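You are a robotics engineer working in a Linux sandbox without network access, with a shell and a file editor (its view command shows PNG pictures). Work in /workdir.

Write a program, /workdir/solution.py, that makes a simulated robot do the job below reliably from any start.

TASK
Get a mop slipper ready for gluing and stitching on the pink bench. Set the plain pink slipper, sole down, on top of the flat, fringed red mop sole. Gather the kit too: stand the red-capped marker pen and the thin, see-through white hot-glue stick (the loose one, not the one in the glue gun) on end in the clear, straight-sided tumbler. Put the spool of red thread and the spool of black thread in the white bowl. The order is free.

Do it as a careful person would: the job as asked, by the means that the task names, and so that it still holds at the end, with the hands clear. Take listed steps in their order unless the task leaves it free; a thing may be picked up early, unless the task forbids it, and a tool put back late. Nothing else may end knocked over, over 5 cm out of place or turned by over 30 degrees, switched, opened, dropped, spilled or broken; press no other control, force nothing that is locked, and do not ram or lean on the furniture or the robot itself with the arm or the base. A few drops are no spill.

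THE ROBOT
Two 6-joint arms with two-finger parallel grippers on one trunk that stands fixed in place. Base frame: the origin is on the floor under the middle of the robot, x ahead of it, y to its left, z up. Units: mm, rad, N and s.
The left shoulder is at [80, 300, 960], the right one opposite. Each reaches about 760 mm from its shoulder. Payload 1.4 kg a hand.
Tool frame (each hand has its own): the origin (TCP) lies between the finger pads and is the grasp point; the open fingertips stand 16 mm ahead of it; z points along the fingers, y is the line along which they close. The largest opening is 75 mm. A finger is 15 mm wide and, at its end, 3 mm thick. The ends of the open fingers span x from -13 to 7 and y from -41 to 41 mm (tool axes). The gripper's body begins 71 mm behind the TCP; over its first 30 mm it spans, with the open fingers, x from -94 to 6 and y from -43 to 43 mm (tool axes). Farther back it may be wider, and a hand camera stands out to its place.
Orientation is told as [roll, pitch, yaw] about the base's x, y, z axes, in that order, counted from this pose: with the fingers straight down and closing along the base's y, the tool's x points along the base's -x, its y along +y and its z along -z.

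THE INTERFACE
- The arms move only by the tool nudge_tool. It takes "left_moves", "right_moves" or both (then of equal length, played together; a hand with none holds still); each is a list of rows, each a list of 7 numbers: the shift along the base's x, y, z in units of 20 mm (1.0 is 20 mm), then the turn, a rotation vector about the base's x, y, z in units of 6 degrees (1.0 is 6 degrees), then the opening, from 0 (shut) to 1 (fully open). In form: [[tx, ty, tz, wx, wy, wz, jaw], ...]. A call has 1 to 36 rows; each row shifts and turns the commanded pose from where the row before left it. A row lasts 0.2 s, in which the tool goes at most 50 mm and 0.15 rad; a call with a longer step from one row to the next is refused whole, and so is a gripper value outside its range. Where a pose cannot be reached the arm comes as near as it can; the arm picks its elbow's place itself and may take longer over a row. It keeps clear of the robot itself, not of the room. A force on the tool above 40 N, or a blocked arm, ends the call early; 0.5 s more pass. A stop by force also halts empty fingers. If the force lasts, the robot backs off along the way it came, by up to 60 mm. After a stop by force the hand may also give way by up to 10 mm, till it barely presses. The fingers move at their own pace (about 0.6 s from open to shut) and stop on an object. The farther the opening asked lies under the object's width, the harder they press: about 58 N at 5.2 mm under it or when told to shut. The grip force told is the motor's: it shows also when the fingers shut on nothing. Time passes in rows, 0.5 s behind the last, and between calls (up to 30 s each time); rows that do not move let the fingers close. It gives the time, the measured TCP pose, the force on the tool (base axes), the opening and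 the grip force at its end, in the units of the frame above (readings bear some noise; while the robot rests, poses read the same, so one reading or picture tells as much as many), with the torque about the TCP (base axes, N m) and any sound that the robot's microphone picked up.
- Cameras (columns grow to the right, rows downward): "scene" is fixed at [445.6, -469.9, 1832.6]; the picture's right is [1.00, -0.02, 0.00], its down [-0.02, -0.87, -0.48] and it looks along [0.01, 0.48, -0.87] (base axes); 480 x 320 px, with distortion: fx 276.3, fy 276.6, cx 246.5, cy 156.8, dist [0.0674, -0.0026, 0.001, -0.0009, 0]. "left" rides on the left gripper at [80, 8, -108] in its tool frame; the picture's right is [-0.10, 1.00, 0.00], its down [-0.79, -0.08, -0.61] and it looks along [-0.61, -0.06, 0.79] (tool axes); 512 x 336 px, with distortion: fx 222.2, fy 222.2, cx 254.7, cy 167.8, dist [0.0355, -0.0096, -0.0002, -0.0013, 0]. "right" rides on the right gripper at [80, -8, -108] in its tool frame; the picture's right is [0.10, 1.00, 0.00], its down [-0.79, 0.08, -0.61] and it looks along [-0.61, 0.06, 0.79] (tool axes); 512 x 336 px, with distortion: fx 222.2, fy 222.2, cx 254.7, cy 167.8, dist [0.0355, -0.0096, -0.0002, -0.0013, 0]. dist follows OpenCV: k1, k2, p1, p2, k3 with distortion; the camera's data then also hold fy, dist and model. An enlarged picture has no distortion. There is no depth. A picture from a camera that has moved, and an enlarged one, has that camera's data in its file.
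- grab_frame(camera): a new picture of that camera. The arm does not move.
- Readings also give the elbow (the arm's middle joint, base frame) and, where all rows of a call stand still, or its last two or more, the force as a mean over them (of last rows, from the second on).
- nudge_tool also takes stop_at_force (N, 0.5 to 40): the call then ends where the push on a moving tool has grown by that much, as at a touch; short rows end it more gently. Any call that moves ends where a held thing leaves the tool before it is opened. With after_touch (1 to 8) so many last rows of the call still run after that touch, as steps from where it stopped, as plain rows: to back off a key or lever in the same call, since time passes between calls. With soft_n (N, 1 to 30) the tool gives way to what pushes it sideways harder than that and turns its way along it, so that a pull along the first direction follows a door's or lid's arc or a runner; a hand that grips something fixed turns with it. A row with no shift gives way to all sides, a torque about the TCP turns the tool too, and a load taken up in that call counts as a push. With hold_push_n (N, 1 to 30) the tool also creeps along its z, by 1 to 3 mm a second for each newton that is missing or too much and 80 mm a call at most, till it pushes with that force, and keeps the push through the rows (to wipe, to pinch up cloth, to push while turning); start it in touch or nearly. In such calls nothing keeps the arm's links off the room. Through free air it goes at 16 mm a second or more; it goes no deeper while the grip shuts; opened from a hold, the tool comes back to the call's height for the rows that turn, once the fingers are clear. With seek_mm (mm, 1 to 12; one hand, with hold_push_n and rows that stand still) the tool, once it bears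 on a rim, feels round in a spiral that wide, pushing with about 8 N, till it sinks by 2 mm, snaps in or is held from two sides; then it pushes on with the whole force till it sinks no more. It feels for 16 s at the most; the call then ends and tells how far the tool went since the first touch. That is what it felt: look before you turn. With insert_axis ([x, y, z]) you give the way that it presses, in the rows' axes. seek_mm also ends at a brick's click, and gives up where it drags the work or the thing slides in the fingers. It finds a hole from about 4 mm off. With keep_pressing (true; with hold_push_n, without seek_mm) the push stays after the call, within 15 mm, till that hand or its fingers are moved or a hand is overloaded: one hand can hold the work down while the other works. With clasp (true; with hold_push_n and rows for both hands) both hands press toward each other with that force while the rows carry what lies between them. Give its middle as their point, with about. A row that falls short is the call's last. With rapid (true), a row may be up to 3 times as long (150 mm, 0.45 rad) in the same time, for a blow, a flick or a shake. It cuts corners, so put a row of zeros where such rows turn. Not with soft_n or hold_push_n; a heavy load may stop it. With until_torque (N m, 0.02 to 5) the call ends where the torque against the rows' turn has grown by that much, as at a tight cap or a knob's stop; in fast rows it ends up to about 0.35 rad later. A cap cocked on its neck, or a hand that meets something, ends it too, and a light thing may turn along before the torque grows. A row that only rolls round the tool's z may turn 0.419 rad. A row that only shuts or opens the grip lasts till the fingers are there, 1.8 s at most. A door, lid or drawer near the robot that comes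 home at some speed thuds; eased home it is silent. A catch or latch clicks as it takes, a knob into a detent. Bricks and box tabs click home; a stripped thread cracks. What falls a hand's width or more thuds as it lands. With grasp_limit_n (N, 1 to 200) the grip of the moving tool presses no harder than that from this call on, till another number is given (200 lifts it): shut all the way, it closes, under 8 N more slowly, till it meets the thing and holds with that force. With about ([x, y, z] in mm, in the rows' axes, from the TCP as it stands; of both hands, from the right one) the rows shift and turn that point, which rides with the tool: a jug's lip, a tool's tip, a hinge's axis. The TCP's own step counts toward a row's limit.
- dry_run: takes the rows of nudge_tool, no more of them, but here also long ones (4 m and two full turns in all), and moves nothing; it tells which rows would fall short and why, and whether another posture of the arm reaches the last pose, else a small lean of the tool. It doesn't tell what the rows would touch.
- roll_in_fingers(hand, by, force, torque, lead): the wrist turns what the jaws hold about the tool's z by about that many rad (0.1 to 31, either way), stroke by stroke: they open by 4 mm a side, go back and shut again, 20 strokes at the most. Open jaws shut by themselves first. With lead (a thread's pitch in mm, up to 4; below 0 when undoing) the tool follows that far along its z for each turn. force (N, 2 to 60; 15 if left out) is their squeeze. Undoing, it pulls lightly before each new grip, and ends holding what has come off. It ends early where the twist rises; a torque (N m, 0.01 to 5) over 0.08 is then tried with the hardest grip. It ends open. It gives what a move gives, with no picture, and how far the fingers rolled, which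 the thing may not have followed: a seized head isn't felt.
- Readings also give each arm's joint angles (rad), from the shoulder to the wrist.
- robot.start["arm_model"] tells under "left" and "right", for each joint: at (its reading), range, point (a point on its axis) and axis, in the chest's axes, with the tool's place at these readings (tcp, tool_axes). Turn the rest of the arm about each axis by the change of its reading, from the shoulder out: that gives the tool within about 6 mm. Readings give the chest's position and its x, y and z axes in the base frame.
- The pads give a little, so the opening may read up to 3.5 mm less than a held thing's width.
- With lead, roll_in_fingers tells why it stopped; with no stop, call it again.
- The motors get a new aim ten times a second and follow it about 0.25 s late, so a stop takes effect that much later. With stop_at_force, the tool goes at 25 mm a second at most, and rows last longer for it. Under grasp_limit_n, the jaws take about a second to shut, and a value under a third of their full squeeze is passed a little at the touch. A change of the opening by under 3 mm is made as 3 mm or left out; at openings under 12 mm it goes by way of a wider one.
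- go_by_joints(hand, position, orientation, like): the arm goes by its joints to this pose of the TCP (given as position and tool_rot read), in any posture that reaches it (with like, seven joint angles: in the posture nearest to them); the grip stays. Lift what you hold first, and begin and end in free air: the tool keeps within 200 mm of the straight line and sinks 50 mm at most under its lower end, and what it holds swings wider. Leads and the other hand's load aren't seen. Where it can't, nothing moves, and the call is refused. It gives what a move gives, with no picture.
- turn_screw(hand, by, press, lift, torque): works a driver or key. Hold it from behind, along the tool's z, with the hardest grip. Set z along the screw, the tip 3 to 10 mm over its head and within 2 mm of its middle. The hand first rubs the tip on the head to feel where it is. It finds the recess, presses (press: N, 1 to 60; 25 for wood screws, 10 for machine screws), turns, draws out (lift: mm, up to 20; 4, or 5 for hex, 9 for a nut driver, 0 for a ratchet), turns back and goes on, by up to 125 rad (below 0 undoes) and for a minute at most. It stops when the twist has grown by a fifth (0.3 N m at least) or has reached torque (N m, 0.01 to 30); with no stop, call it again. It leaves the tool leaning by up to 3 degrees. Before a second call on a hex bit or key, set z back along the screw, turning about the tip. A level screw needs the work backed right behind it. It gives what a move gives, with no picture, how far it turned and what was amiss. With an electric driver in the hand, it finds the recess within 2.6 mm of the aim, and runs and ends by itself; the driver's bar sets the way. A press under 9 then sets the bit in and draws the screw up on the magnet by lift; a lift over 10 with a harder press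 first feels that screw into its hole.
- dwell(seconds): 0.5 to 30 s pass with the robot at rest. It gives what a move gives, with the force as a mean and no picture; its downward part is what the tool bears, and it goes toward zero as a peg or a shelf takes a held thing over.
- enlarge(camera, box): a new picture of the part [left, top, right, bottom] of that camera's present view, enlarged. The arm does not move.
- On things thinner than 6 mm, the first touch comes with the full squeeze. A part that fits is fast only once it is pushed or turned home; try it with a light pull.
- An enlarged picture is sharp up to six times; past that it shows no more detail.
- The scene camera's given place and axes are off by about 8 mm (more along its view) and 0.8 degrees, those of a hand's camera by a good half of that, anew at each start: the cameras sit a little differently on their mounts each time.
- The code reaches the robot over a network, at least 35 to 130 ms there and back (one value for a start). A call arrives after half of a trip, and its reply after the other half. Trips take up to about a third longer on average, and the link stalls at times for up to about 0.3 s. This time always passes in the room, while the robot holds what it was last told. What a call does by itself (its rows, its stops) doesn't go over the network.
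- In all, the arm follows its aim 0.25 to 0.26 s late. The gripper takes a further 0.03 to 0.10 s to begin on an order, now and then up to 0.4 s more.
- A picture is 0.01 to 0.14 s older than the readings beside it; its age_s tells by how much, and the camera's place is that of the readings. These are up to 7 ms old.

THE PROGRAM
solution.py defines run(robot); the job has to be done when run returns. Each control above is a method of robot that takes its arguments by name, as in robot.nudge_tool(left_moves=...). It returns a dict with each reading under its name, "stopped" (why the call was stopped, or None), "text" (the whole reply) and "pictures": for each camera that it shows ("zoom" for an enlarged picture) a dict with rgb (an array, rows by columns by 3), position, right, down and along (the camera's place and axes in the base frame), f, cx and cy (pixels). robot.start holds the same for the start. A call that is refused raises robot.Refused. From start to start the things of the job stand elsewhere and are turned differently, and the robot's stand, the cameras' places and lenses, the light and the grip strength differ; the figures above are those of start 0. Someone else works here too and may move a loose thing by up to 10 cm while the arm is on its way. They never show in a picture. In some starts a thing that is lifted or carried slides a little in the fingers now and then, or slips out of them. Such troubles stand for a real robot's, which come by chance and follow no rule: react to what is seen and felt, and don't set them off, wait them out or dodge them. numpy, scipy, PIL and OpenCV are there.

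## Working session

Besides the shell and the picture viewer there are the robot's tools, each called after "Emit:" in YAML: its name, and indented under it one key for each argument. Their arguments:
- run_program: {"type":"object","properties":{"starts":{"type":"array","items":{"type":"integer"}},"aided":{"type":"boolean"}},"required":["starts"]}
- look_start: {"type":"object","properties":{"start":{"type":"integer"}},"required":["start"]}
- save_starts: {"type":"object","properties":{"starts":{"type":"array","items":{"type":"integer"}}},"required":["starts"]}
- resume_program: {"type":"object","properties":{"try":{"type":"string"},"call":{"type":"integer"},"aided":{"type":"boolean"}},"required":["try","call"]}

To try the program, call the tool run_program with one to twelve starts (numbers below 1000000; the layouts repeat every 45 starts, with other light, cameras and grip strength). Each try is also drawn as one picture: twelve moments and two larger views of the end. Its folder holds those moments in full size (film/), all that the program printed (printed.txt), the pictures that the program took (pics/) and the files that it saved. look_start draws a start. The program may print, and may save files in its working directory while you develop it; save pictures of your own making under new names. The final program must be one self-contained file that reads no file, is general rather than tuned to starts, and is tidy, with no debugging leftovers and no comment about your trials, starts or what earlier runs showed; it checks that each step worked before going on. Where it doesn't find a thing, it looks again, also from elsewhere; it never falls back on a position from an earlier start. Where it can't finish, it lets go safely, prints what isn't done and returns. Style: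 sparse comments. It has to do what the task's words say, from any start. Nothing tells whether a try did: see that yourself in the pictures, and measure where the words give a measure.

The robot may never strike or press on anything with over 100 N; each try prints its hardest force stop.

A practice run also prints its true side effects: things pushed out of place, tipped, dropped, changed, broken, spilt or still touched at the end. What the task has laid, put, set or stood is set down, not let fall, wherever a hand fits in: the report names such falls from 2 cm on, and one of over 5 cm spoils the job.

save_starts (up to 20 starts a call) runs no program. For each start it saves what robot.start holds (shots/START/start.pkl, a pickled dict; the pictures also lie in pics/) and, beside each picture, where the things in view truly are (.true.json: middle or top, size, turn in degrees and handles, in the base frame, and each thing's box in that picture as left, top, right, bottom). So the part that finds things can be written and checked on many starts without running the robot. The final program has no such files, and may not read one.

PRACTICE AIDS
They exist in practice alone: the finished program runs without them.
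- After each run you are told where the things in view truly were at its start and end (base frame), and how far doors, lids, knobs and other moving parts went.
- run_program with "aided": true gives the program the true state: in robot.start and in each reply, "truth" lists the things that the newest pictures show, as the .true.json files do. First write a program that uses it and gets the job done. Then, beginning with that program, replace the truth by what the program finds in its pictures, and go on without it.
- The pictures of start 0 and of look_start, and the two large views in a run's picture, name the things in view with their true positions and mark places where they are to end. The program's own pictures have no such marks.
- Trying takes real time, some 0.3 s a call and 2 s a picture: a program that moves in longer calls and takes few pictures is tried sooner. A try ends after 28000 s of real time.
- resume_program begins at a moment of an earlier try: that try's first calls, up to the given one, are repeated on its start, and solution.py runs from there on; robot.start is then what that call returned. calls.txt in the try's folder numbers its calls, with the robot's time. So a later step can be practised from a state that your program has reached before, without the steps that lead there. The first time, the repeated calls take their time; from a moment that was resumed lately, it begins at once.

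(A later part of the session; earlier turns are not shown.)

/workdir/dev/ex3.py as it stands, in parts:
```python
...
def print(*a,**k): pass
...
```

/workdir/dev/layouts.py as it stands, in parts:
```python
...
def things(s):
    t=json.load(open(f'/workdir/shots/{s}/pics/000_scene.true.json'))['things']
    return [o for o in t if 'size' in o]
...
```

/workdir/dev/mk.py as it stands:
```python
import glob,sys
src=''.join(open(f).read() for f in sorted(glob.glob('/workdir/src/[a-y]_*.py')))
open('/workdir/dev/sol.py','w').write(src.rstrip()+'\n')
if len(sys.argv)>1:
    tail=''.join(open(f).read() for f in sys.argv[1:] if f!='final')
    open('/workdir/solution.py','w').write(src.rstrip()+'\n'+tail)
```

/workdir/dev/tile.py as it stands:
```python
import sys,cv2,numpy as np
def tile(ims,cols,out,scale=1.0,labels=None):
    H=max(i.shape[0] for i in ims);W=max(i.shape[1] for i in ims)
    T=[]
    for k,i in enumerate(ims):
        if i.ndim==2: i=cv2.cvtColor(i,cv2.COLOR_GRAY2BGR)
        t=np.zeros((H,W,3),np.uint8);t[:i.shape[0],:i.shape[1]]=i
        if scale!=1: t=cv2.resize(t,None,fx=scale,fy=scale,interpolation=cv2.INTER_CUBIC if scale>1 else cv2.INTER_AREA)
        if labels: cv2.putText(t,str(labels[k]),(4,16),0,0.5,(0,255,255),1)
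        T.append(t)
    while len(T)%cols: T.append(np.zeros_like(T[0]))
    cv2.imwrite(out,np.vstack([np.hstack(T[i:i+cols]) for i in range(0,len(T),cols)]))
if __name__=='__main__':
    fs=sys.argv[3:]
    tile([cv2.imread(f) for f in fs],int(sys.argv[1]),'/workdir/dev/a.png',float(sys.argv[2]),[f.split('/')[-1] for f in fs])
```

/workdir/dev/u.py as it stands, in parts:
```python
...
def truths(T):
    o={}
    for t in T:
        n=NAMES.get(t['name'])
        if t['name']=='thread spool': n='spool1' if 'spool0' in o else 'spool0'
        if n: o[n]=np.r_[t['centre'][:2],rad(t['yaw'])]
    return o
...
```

```bash
cd /workdir; cat dev/q1.py dev/s.py dev/v.py dev/n.sh dev/h1.py dev/u.py; ls runs | tail -40; ls runs/$(ls runs | grep 011 | head -1)
```

```text
from u import *
from layouts import things
from multiprocessing import Pool
class FR:
    def __init__(s,d): s.start=d
def setup(s):
    d=pickle.load(open(f'/workdir/shots/{s}/start.pkl','rb'));m=Map(d);tr=truths(things(s))
    tr['red spool'],tr['black spool']=tr['spool0'],tr['spool1']
    for n,t in m.things.items(): m.put(t,SHAPES[n][0],tr[n],1)
    return m,Planner(m),{h:Arm(FR(d),h,m) for h in SIDE}
def desc(h,m,T):
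    q=m.joints(h,T)[0];return 'p%dr%d'%(np.degrees(np.arccos(-T[2,2])),np.degrees(q[5]))
def sim(s,move=None):
    cv2.setNumThreads(1)
    m,pl,arms=setup(s);o='%2d'%s;t0=time.time()
    if move: move(m)
    todo=[m.things[n] for n in GOALS]
    for _ in range(9):
        if not todo: break
        c=pl.choose(arms.values(),todo)
        if not c and pl.least>1: pl.least=.5; o+=' RELAX'; continue
        if not c: break
        arm,t,aside=c;h=arm.hand;n=t.name;t.tries+=1
        g=pl.taking(arm,t,aside);grip=inv(g.pose)@m.place(t);p=(pl.onto_bench if aside else pl.setting)(h,t,grip);T=p.pose@grip
        if g.cost>=8 or aside: o+=' | %s%s%s %.0f+%.0f %s>%s'%('ASIDE '*aside,n[:2],'L'*(h=='left' and n!='slipper'),g.cost-p.cost,p.cost,desc(h,m,g.pose),desc(h,m,p.pose))
        else: o+=' '+n[0]+'L'*(h=='left' and n!='slipper')
        if aside or n=='slipper': m.put(t,SHAPES[n][-1] if not aside else t.shape,(*T[:2,3],np.arctan2(T[1,0],T[0,0])),1)
        else: t.known=False;t.stowed=shifted(T,-m.place(m.things[GOALS[n]])[:3,3])
        if not aside: todo.remove(t)
    return o+(' FAIL %s'%[t.name for t in todo] if todo else '')+' %.0fs'%(time.time()-t0)
if __name__=='__main__':
    for o in Pool(2).imap(sim,list(map(int,sys.argv[1:])) or range(45)): print(o,flush=True)
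"""verdict per run: python3 dev/s.py PREFIX"""
import sys,glob,pickle,re,numpy as np
def verdict(d):
    L=pickle.load(open(d+'/log.pkl','rb')); N=open(d+'/notes.txt').read()
    out=[];bad=[]
    T=L[-1][2].get('truth') or []
    g=lambda n:[t for t in T if t['name']==n]
    xy=lambda a,b:np.hypot(*(np.array(a['centre'])-b['centre'])[:2])
    if T:
        try:
            s,m=g('right-foot plain slipper')[0],g('mop sole')[0]
            dy=(s['yaw']-m['yaw']+180)%360-180
            out.append('sl %2.0f/%4.0f/%d'%(xy(s,m),dy,s['tilt']))
            if xy(s,m)>25 or min(abs(dy),180-abs(dy))>15 or s['tilt']>8 or not 812<s['foot_top_z'][0]<820: bad.append('slipper')
        except IndexError: bad.append('slipper?')
        b=g('white bowl')
        for s in g('thread spool'):
            out.append('sp %2.0f/%2d'%(xy(s,b[0]),s['tilt']))
            if xy(s,b[0])>60 or s['foot_top_z'][0]>850: bad.append('spool')
        if len(g('thread spool'))<2: bad.append('spool?')
        t=g('tumbler')
        for n in('marker pen','glue stick'):
            if not g(n) or not t: bad.append(n+'?');continue
            s=g(n)[0]; out.append('%s %2.0f/%d/%.0f'%(n[:2],xy(s,t[0]),s['tilt'],s['foot_top_z'][0]-800))
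            if xy(s,t[0])>30 or s['tilt']<45 or s['foot_top_z'][0]>830 or t[0]['tilt']>5: bad.append(n)
    sb=re.findall(r'SETBACK in \w+ (.*)',N)
    pr=open(d+'/printed.txt').read().strip().replace('\n','; ')
    return '%-14s %s | %s | t%.0f %s %s %s %s'%(d.split('/')[-1],'OK ' if T and not bad else 'BAD '+','.join(bad) if T else '?',' '.join(out),L[-1][2].get('t',0) or next(r['t'] for n,k,r in L[::-1] if 't' in r),re.findall(r'cpu \d+',N)[-1],'CRASH' if 'Traceback' in N else '',[x[:40] for x in sb] or '',pr[:90])
if __name__=='__main__':
    for p in sys.argv[1:]:
        for d in sorted(glob.glob('/workdir/runs/%s_*'%p),key=lambda d:int(d.split('start')[-1])):
            try: print(verdict(d))
            except FileNotFoundError: print(d,'no log')
"""overlay of fused views: python3 dev/v.py RUN call call ... (call = number in notes of the fuse line; picks camera by suffix e.g. 59r 59s)"""
from u import *
def getview(run,call,cam,nth=-1):
    L=load(run); V=pickle.load(open(f'/workdir/runs/{run}/views.pkl','rb'))
    v=[v for v in V if v[0]==call and v[1][0]==cam][nth]
    for i in range(call-1,0,-1):
        n,k,r=L[i]
        if r.get('pictures') and k.get('camera')==v[1] and np.allclose(pic(r)['cx'],v[5][0]) and np.allclose(pic(r)['f'],v[4][0]): break
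    w=View(pic(r),v[1]); w.pose=v[3]; w.plain=v[7]
    return w,v[9],r
if __name__=='__main__':
    ims=[]
    for a in sys.argv[2:]:
        w,things,r=getview(sys.argv[1],int(a[:-1]),a[-1])
        im=show(w,[(SHAPES[n][k],P(x),None) for n,(k,x) in things.items()],int(os.environ.get('K',2)))
        cv2.putText(im,a,(5,20),0,.7,(255,255,0),2); ims.append(im)
    h=max(i.shape[0] for i in ims);w=max(i.shape[1] for i in ims)
    ims=[cv2.copyMakeBorder(i,0,h-i.shape[0],0,w-i.shape[1],0) for i in ims]
    c=int(os.environ.get('C',2)); ims+=[ims[0]*0]*(-len(ims)%c) if len(ims)>1 else []
    cv2.imwrite('/workdir/dev/a.png',np.vstack([np.hstack(ims[i:i+c]) for i in range(0,len(ims),c)]))
#!/bin/bash
# n.sh RUN from-pattern count
awk -v p="$2" -v n="${3:-20}" 'f==0 && $0~p {f=1} f&&c++<n' /workdir/runs/$1/notes.txt | sed -e 's/  */ /g; s/\[ /[/g; s/ \]/]/g; s/\.0\b//g; s/ n=None//; s/ -> *$//' | cut -c1-${4:-200}
from u import *
import re
ims=[]
for run in sys.argv[1:]:
    L=load(run); N=open(f'/workdir/runs/{run}/notes.txt').read()
    row=[]
    for c in re.findall(r'(\d+) approach \[right,tumbler',N):
        c=int(c)
        a,b=pic(L[c-2][2])['rgb'],pic(L[c-1][2])['rgb']
        row+= [cv2.resize(a[:260,96:416],(320,260)),cv2.resize(b,(480,320))[30:290,80:400]]
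    ims.append(np.hstack(row[:4]))
cv2.imwrite('/workdir/dev/a.png',np.vstack(ims)[:,:,::-1])
import sys,pickle,time,os
sys.path.insert(0,'/workdir/dev')
from sol import *
from tile import tile
np.set_printoptions(precision=2,suppress=True,linewidth=200)
def load(r): return pickle.load(open(f'/workdir/runs/{r}/log.pkl','rb'))
def pic(rep): return list(rep['pictures'].values())[0]
NAMES={'white bowl':'bowl','right-foot plain slipper':'slipper','marker pen':'marker','mop sole':'mop sole','tumbler':'tumbler','glue stick':'glue stick'}
def truths(T):
    o={}
    for t in T:
        n=NAMES.get(t['name'])
        if t['name']=='thread spool': n='spool1' if 'spool0' in o else 'spool0'
        if n: o[n]=np.r_[t['centre'][:2],rad(t['yaw'])]
    return o
def show(view,items,k=2):
    im=cv2.resize(np.uint8(view.rgb[:,:,::-1]),None,fx=k,fy=k,interpolation=cv2.INTER_CUBIC)
    for shape,T,cover in items:
        pts,uv,n,w,_=view.outline(shape,T,view.robot if cover is None else cover)
        if len(uv)<1: continue
        r=view.response(uv,n,w,1.5*shape.rough*view.scale(T[:3,3]))
        for u,a in zip(uv,r): cv2.circle(im,tuple(np.int32(((u+.5)*k-.5)*8)),9,(0,255,0) if a>.4 else (255,0,0),-1,cv2.LINE_AA,3)
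    return im
def benchcol(view):
    G=grid(np.arange(520,850,15),np.arange(-450,500,15),(BENCH,)).T
    uv=view.project(G);uv=uv[view.inside(uv)];uv=uv[view.sample(view.robot,uv)==0]
    return np.float32(np.median(view.sample(view.rgb,uv),0))
def P(p): return pose((p[0],p[1],BENCH),turn(Z,p[2]))
002_start1
005_start1
006_start0
006_start13
006_start2
006_start3
006_start4
006_start5
006_start6
006_start8
007_start13
007_start19
007_start21
007_start31
007_start4
008_start0
009_start0
010_start0
011_start1
011_start10
011_start11
011_start12
011_start2
011_start3
011_start4
011_start5
011_start6
011_start7
011_start8
011_start9
012_start0
012_start1
012_start4
012_start7
013_start10
013_start3
calls.txt
film
film.png
log.pkl
notes.txt
pics
printed.txt
solution.py
views.pkl
```

View /workdir/start0/pics/000_scene.png

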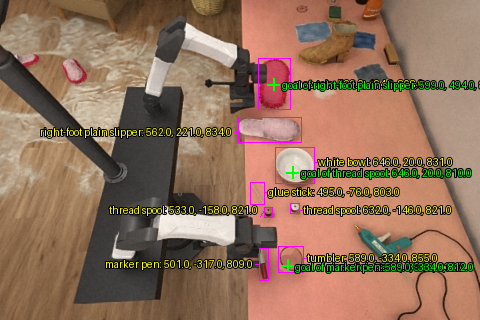

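```bash
cd /workdir; cat dev/layouts.py | head -40; python3 dev/mk.py; cd dev; python3 - <<'E'
from u import *
from layouts import things
for s in range(45):
    tr=truths(things(s))
    print(s,' '.join('%s(%d,%d,%d)'%(n[:2]+n[-1],*tr[n][:2],np.degrees(tr[n][2])) if n in('slipper','mop sole','marker','glue stick') else '%s(%d,%d)'%(n[:2]+n[-1],*tr[n][:2]) for n in ('slipper','mop sole','bowl','spool0','spool1','tumbler','marker','glue stick') if n in tr))
E
```

```text
import json,pickle,numpy as np,cv2
def things(s):
    t=json.load(open(f'/workdir/shots/{s}/pics/000_scene.true.json'))['things']
    return [o for o in t if 'size' in o]
if __name__=='__main__':
  from collections import defaultdict
  R=defaultdict(list)
  tiles=[]
  for s in range(48):
    T=things(s)
    im=np.full((300,400,3),255,np.uint8)
    sc=0.3
    P=lambda x,y:(int(200-(y-50)*sc),int(290-(x-300)*sc*1.0))
    for o in T:
        R[o['name']].append(o['centre']+o['size']+[o['yaw'],o['tilt']])
        c=o['centre'];a=np.radians(o['yaw']);u=np.array([np.cos(a),np.sin(a)]);v=np.array([-u[1],u[0]])
        if o['name'] in('tumbler','white bowl','thread spool'):
            cv2.circle(im,P(*c[:2]),int(o['size'][0]/2*sc),{'tumbler':(255,0,0),'white bowl':(0,0,0),'thread spool':(0,150,0)}[o['name']],1)
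        else:
            pts=[P(*(np.array(c[:2])+u*o['size'][0]/2*i+v*o['size'][1]/2*j)) for i,j in((1,1),(1,-1),(-1,-1),(-1,1))]
            cv2.polylines(im,[np.array(pts)],True,{'mop sole':(0,0,255),'marker pen':(0,0,200),'glue stick':(0,150,200)}.get(o['name'],(200,0,200)),1)
            cv2.circle(im,P(*(np.array(c[:2])+u*o['size'][0]/2)),2,(0,0,0),-1)
    cv2.putText(im,str(s)+' n=%d'%len(T),(5,120),0,0.6,(0,0,0),1)
    tiles.append(im[100:])
  cv2.imwrite('/workdir/dev/lay.png',np.vstack([np.hstack(tiles[i:i+4]) for i in range(0,24,4)]))
  cv2.imwrite('/workdir/dev/lay2.png',np.vstack([np.hstack(tiles[i:i+4]) for i in range(24,48,4)]))
  for k,v in R.items():
    v=np.array(v);print(k,len(v),v.min(0),v.max(0))
  C=np.array([pickle.load(open(f'/workdir/shots/{s}/start.pkl','rb'))['pictures']['scene']['position'] for s in range(50)])
  print(C.min(0),C.max(0))
  for s in (0,45,1,46):
    d=pickle.load(open(f'/workdir/shots/{s}/start.pkl','rb'))
    print(s,[(o['name'],o['centre'],o['yaw']) for o in things(s)][:3],{k:(p['position'],p['f'],p['dist']) for k,p in d['pictures'].items()})
0 slr(562,221,-9) moe(599,494,83) bol(646,20) sp0(632,-146) sp1(533,-158) tur(589,-334) mar(501,-317,-83) glk(495,-76,118)
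1 slr(600,111,0) moe(681,343,-162) bol(583,-58) sp0(730,-237) sp1(619,-237) tur(624,-368) mar(508,-399,127) glk(523,-211,150)
2 slr(647,135,175) moe(687,431,4) bol(590,-20) sp0(647,-151) sp1(580,-171) tur(653,-289) mar(617,-415,145) glk(540,-160,90)
3 slr(577,202,-178) moe(617,423,31) bol(518,38) sp0(672,-73) sp1(521,-202) tur(686,-191) mar(529,-299,-28) glk(603,-177,108)
4 slr(600,161,0) moe(637,417,-170) bol(630,0) sp0(767,-121) sp1(560,-135) tur(638,-196) mar(645,-320,0) glk(504,-206,180)
5 slr(557,144,-1) moe(752,342,-170) bol(597,-22) sp0(754,-139) sp1(635,-253) tur(732,-218) mar(502,-349,5) glk(490,-116,1)
6 slr(600,161,0) moe(713,373,0) bol(541,14) sp0(630,-121) sp1(568,-236) tur(673,-217) mar(611,-368,-76) glk(521,-183,14)
7 slr(614,215,3) moe(583,484,-179) bol(562,42) sp0(711,0) sp1(626,-176) tur(545,-228) mar(500,-337,152) glk(538,-98,138)
8 slr(565,143,173) moe(623,372,153) bol(540,-20) sp0(739,-226) sp1(645,-236) tur(680,-367) mar(523,-299,87) glk(490,-160,90)
9 slr(733,231,178) moe(742,443,-162) bol(710,33) sp0(756,-96) sp1(534,-147) tur(774,-225) mar(553,-372,63) glk(538,-43,-68)
10 slr(650,111,0) moe(652,367,-11) bol(573,-51) sp0(690,-223) sp1(717,-123) tur(602,-347) mar(587,-479,56) glk(564,-224,-160)
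11 slr(650,161,0) moe(698,322,0) bol(682,-22) sp0(561,-92) sp1(581,-158) tur(777,-187) mar(585,-393,-38) glk(560,-252,-61)
12 slr(698,182,175) moe(699,411,157) bol(540,30) sp0(728,-6) sp1(554,-232) tur(643,-170) mar(501,-315,-1) glk(490,-110,90)
13 slr(600,161,0) moe(586,398,-159) bol(520,0) sp0(681,-102) sp1(638,-165) tur(674,-308) mar(546,-399,28) glk(531,-269,-117)
14 slr(600,161,0) moe(646,375,178) bol(629,11) sp0(728,-120) sp1(515,-110) tur(680,-256) mar(552,-393,33) glk(505,-189,-171)
15 slr(647,168,8) moe(762,360,2) bol(557,-17) sp0(580,-217) sp1(693,-146) tur(628,-365) mar(506,-373,-113) glk(482,-205,108)
16 slr(600,211,0) moe(537,448,-89) bol(535,50) sp0(713,-162) sp1(675,-52) tur(633,-165) mar(594,-356,-165) glk(480,-151,72)
17 slr(576,118,0) moe(663,282,6) bol(532,-90) sp0(658,-107) sp1(576,-226) tur(726,-295) mar(632,-350,-73) glk(558,-314,81)
18 slr(650,211,0) moe(701,420,20) bol(590,30) sp0(780,11) sp1(636,-86) tur(777,-182) mar(527,-275,68) glk(535,-114,-46)
19 slr(659,132,-5) moe(676,380,-160) bol(530,-37) sp0(726,-212) sp1(656,-68) tur(697,-353) mar(516,-289,129) glk(544,-188,1)
20 slr(636,164,3) moe(644,382,177) bol(533,-42) sp0(659,-106) sp1(679,-275) tur(555,-260) mar(612,-386,164) glk(486,-177,167)
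21 slr(611,150,1) moe(626,356,7) bol(643,-30) sp0(718,-213) sp1(554,-279) tur(684,-317) mar(559,-400,138) glk(464,-162,98)
22 slr(699,152,169) moe(536,410,-90) bol(649,-28) sp0(675,-244) sp1(588,-152) tur(585,-299) mar(580,-415,-146) glk(480,-178,127)
23 slr(600,161,0) moe(625,339,-171) bol(548,10) sp0(613,-160) sp1(543,-150) tur(612,-294) mar(486,-292,129) glk(502,-99,-179)
24 slr(553,202,167) moe(689,410,-175) bol(505,6) sp0(635,-171) sp1(681,-177) tur(743,-250) mar(526,-414,176) glk(532,-266,39)
25 slr(658,142,-171) moe(674,319,5) bol(638,-68) sp0(677,-303) sp1(524,-154) tur(632,-414) mar(533,-390,85) glk(670,-238,-8)
26 slr(614,156,-173) moe(605,356,170) bol(554,-5) sp0(676,-66) sp1(639,-168) tur(731,-259) mar(479,-352,-104) glk(552,-215,-166)
27 slr(600,161,0) moe(663,348,3) bol(632,-5) sp0(712,-223) sp1(501,-55) tur(702,-338) mar(466,-171,-94) glk(578,-213,12)
28 slr(650,161,0) moe(731,422,-1) bol(569,15) sp0(681,-111) sp1(707,-54) tur(654,-222) mar(572,-350,-101) glk(548,-139,-89)
29 slr(617,98,-169) moe(624,365,92) bol(563,-73) sp0(720,-106) sp1(630,-208) tur(705,-429) mar(601,-330,110) glk(540,-210,90)
30 slr(600,111,0) moe(625,314,161) bol(670,-63) sp0(515,-128) sp1(592,-332) tur(710,-308) mar(602,-434,129) glk(510,-279,-124)
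31 slr(608,174,-175) moe(576,389,19) bol(667,-3) sp0(666,-199) sp1(546,-74) tur(662,-355) mar(505,-436,-105) glk(510,-218,-163)
32 slr(569,72,1) moe(710,257,178) bol(540,-70) sp0(769,-244) sp1(668,-265) tur(587,-407) mar(574,-256,49) glk(478,-275,121)
33 slr(733,185,-39) moe(604,412,178) bol(535,-66) sp0(542,-226) sp1(662,-94) tur(646,-312) mar(531,-414,-161) glk(496,-189,173)
34 slr(640,166,-5) moe(549,429,-108) bol(536,4) sp0(773,-152) sp1(656,-65) tur(626,-387) mar(498,-336,-54) glk(540,-203,95)
35 slr(649,158,-12) moe(586,464,108) bol(515,-29) sp0(720,-239) sp1(655,-169) tur(676,-335) mar(535,-320,-50) glk(521,-188,-3)
36 slr(619,141,-177) moe(746,413,-174) bol(569,-16) sp0(701,-95) sp1(651,-131) tur(574,-305) mar(500,-300,90) glk(506,-165,-63)
37 slr(600,161,0) moe(646,384,156) bol(610,0) sp0(734,-131) sp1(595,-183) tur(628,-374) mar(506,-355,-87) glk(509,-162,112)
38 slr(615,194,9) moe(673,461,-6) bol(540,30) sp0(692,-49) sp1(676,-143) tur(578,-192) mar(499,-307,-6) glk(518,-94,-16)
39 slr(600,261,0) moe(583,486,2) bol(521,82) sp0(764,-13) sp1(542,-188) tur(674,-95) mar(523,-300,57) glk(466,-164,77)
40 slr(582,153,3) moe(767,388,4) bol(508,-2) sp0(592,-209) sp1(702,-163) tur(678,-280) mar(587,-366,4) glk(521,-297,10)
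41 slr(582,149,1) moe(630,391,0) bol(598,-18) sp0(707,-217) sp1(511,-237) tur(600,-207) mar(502,-357,86) glk(463,-215,-80)
42 slr(719,105,-6) moe(715,274,4) bol(645,-121) sp0(690,-290) sp1(584,-245) tur(660,-420) mar(544,-407,48) glk(490,-210,90)
43 slr(591,108,179) moe(565,409,106) bol(645,-62) sp0(717,-204) sp1(466,-289) tur(715,-318) mar(527,-324,97) glk(490,-210,90)
44 slr(629,159,3) moe(704,354,169) bol(626,-5) sp0(607,-127) sp1(507,-222) tur(627,-213) mar(513,-373,49) glk(463,-196,82)
```

View /workdir/dev/lay.png

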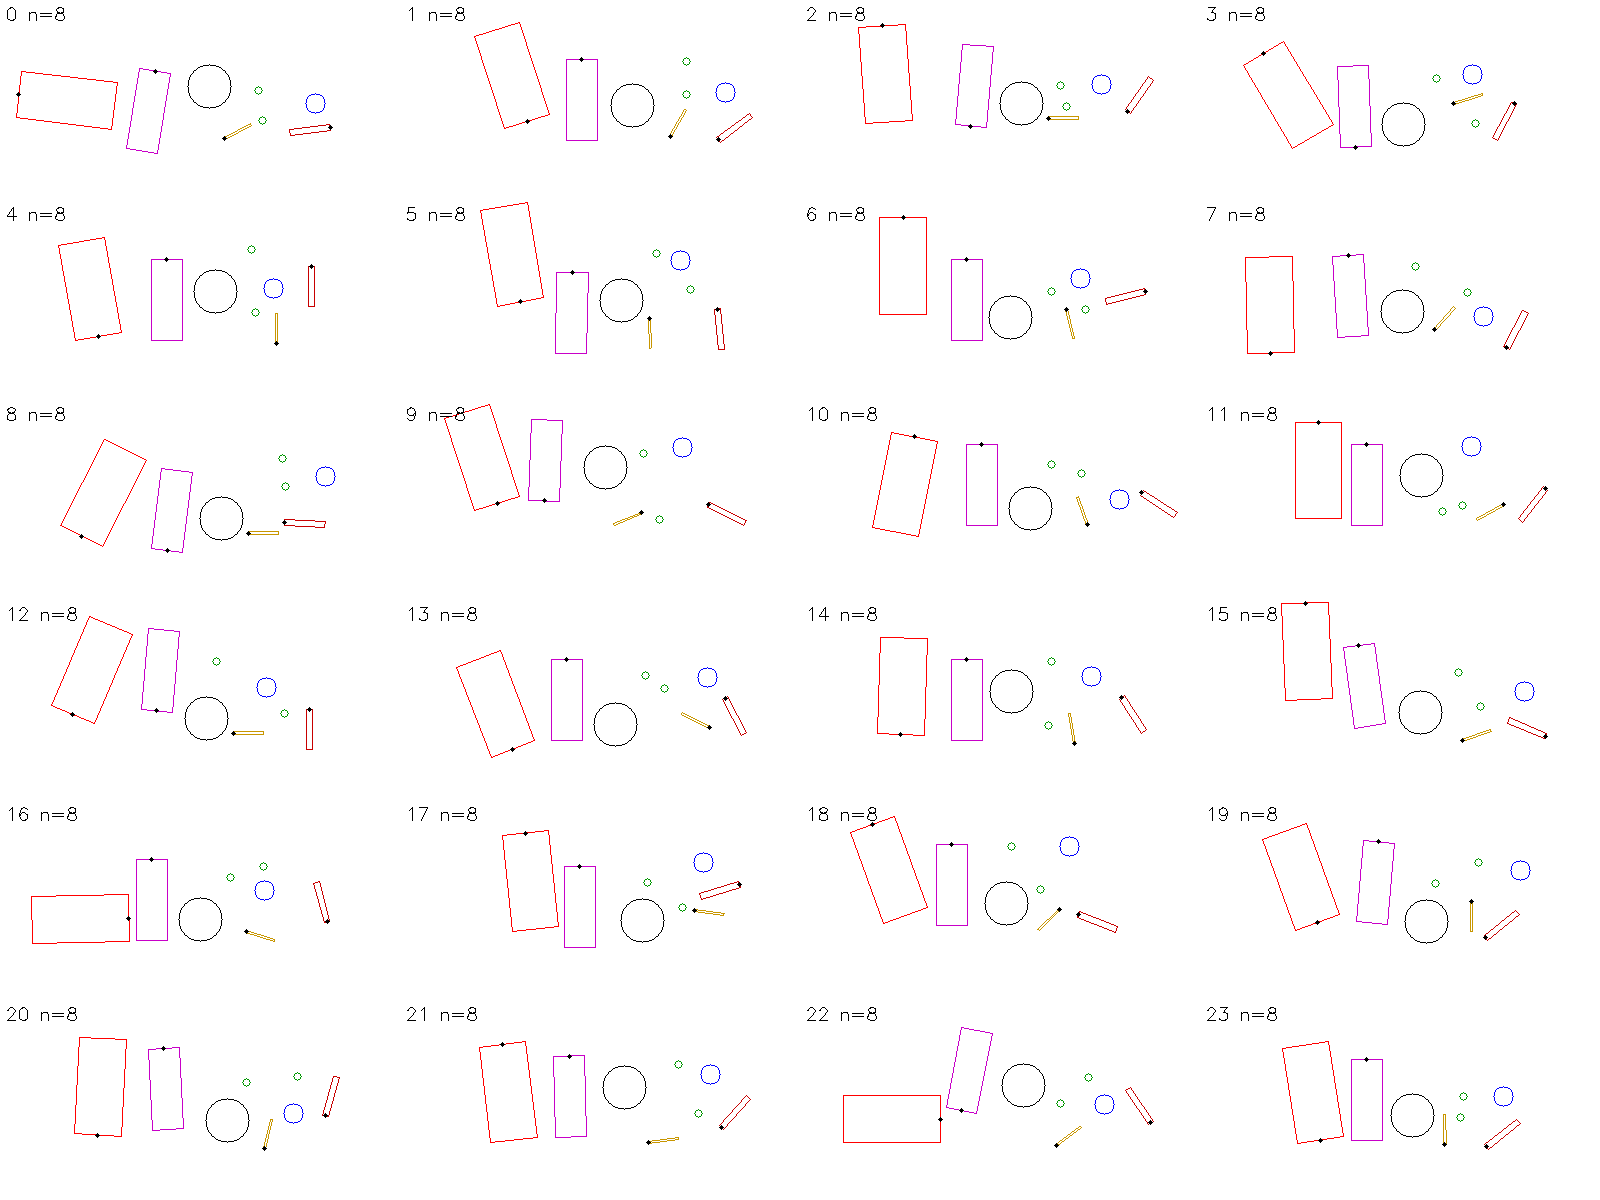

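```bash
cd /workdir; python3 dev/h1.py 011_start1 011_start3 011_start5 011_start6; grep -h -A1 "approach \[right,tumbler" runs/011_start*/notes.txt | grep TRUE | sed -e 's/  */ /g' | cut -c1-220
```

```text
142 go [[ 642.6 -395.1 1035.3]] -> err [ 0.8 0.5 -1.7] F [0.7, -0.3, -0.4] gap 5.8 n=2 TRUE [640.0, -399.0, 989.0] foot 940 tilt 77 yaw 131 d=[-5.1 2.2 4.8]
160 go [[ 643.2 -359.1 1052.8]] -> err [-0.3 0.3 -0.1] F [0.2, 0.7, 1.5] gap 16.0 n=2 TRUE [642.0, -356.0, 1003.0] foot 935 tilt 87 yaw 169 d=[-3.2 2.3 1.9]
109 go [[ 617.7 -365.9 1036.4]] -> err [-1.4 -0.1 1.4] F [-0.8, 0.9, 0.8] gap 5.7 n=2 TRUE [629.0, -360.0, 1000.0] foot 951 tilt 77 yaw 174 d=[8.2 4.9 7.7]
131 go [[ 583.8 -340.3 1047.9]] -> err [-0.7 0.6 -0.8] F [-0.2, -0.2, 0.9] gap 16.1 n=2 TRUE [601.0, -334.0, 996.0] foot 928 tilt 91 yaw 0 d=[7.1 5.7 1.3]
117 go [[ 790.7 -195.3 1037.7]] -> err [-0.2 -0.2 1.8] F [-8.9, -1.2, -1.6] gap 5.8 n=2 TRUE [786.0, -184.0, 992.0] foot 942 tilt 86 yaw -124 d=[-14.8 12.6 -4.1]
146 go [[ 799.2 -181.2 1055.3]] -> err [ 0.2 0.1 -3.3] F [6.7, 1.1, -1.9] gap 17.6 n=2 TRUE [786.0, -172.0, 994.0] foot 926 tilt 85 yaw 4 d=[-18.9 12.4 -3.9]
111 go [[ 662.9 -176.1 1032.2]] -> err [-0.6 0.2 -0.2] F [0.3, -0.6, -1.4] gap 6.1 n=2 TRUE [671.0, -172.0, 988.0] foot 939 tilt 77 yaw -167 d=[6. 9.3 2.3]
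135 go [[ 645.9 -161.3 1048.1]] -> err [ 0.6 -1. 1.5] F [0.8, 1.1, -2.3] gap 19.5 n=2 TRUE [652.0, -156.0, 998.0] foot 929 tilt 83 yaw 21 d=[2.9 7.5 1.3]
114 go [[ 665.8 -295.8 1034.7]] -> err [0.3 0.4 1.9] F [1.9, 0.9, -0.1] gap 5.9 n=2 TRUE [667.0, -296.0, 993.0] foot 942 tilt 85 yaw 179 d=[-5.8 8. 1.9]
143 go [[ 628.2 -273.7 1055.7]] -> err [ 0.9 -0. -1.1] F [1.3, 1.1, 2.0] gap 19.2 n=2 TRUE [636.0, -277.0, 999.0] foot 930 tilt 94 yaw 175 d=[-5.2 5.8 -1.2]
123 go [[ 701.2 -213.5 1031.8]] -> err [ 0.7 -1. 0.4] F [0.8, 0.6, -2.4] gap 5.7 n=2 TRUE [715.0, -196.0, 987.0] foot 938 tilt 76 yaw 8 d=[ 9. 23.1 0.7]
150 go [[ 678. -197.5 1057.6]] -> err [-0.3 0.6 -0.9] F [-3.9, -0.1, 0.6] gap 19.3 n=2 TRUE [695.0, -182.0, 992.0] foot 923 tilt 83 yaw 39 d=[ 6.3 15.7 -2.3]
136 go [[ 632. -187. 1037.7]] -> err [ 0.4 0. -0.9] F [3.7, -0.2, 2.5] gap 5.9 n=2 TRUE [632.0, -168.0, 984.0] foot 934 tilt 84 yaw 110 d=[-8.2 14.9 -6.3]
162 go [[ 611.3 -198.7 1056.3]] -> err [0.7 0.9 1.2] F [-5.5, -4.3, -1.2] gap 15.7 n=2 TRUE [622.0, -185.0, 998.0] foot 929 tilt 94 yaw 12 d=[-3.6 18.9 -4.4]
125 go [[ 767.6 -328.2 1039.4]] -> err [ 0.2 -1.1 0.1] F [4.4, -1.5, 0.8] gap 5.9 n=2 TRUE [775.0, -316.0, 998.0] foot 950 tilt 70 yaw 1 d=[ 8.7 10.3 1.7]
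152 go [[ 735.8 -302.9 1046.4]] -> err [ 0.9 -0.3 -0.5] F [2.2, 0.8, -3.0] gap 19.2 n=2 TRUE [746.0, -293.0, 995.0] foot 927 tilt 82 yaw -3 d=[ 6. 10. 0.3]
155 go [[ 706.8 -227.6 1031. ]] -> err [-0.6 -0.9 -1.5] F [-5.3, -1.2, 0.0] gap 5.8 n=2 TRUE [710.0, -225.0, 986.0] foot 938 tilt 70 yaw 9 d=[2.9 2.3 1.3]
185 go [[ 673.9 -207.1 1048.1]] -> err [ 0.4 -0.2 -0.7] F [3.4, 1.0, -1.0] gap 15.8 n=2 TRUE [683.0, -204.0, 996.0] foot 927 tilt 83 yaw -171 d=[2.9 4.2 1.5]
111 go [[ 575.2 -253.2 1029.8]] -> err [1.5 0.2 0.5] F [0.6, 0.2, 0.4] gap 6.1 n=2 TRUE [570.0, -254.0, 983.0] foot 933 tilt 77 yaw -38 d=[-8.2 3.2 -3.4]
139 go [[ 563.5 -215.2 1047.3]] -> err [ 0.4 0.5 -0.7] F [-0.5, 0.0, -3.5] gap 16.0 n=2 TRUE [557.0, -213.0, 995.0] foot 927 tilt 83 yaw -171 d=[-9. 2.6 0.5]
144 go [[ 730.8 -361.6 1025.7]] -> err [-0. 0.5 -0.9] F [-0.9, -0.3, -0.3] gap 5.5 n=2 TRUE [718.0, -375.0, 980.0] foot 932 tilt 72 yaw 176 d=[-10. -12.2 -0.3]
192 go [[ 680.3 -344.7 1046.3]] -> err [ 0.4 0.5 -0.7] F [0.6, -1.1, 0.4] gap 15.9 n=2 TRUE [678.0, -354.0, 993.0] foot 925 tilt 92 yaw 6 d=[-10.9 -11.1 -1.8]
107 go [[ 770.8 -220.9 1039.1]] -> err [-0.2 -0.5 -0.8] F [-5.8, -1.2, 0.1] gap 5.8 n=2 TRUE [786.0, -233.0, 1001.0] foot 951 tilt 83 yaw 9 d=[ 5.8 -14.2 7.7]
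131 go [[ 754.9 -198.7 1048.2]] -> err [0.5 0.5 1.1] F [1.2, -0.9, 2.3] gap 16.0 n=2 TRUE [776.0, -211.0, 998.0] foot 929 tilt 96 yaw 0 d=[ 12.6 -13.2 1.3]
```

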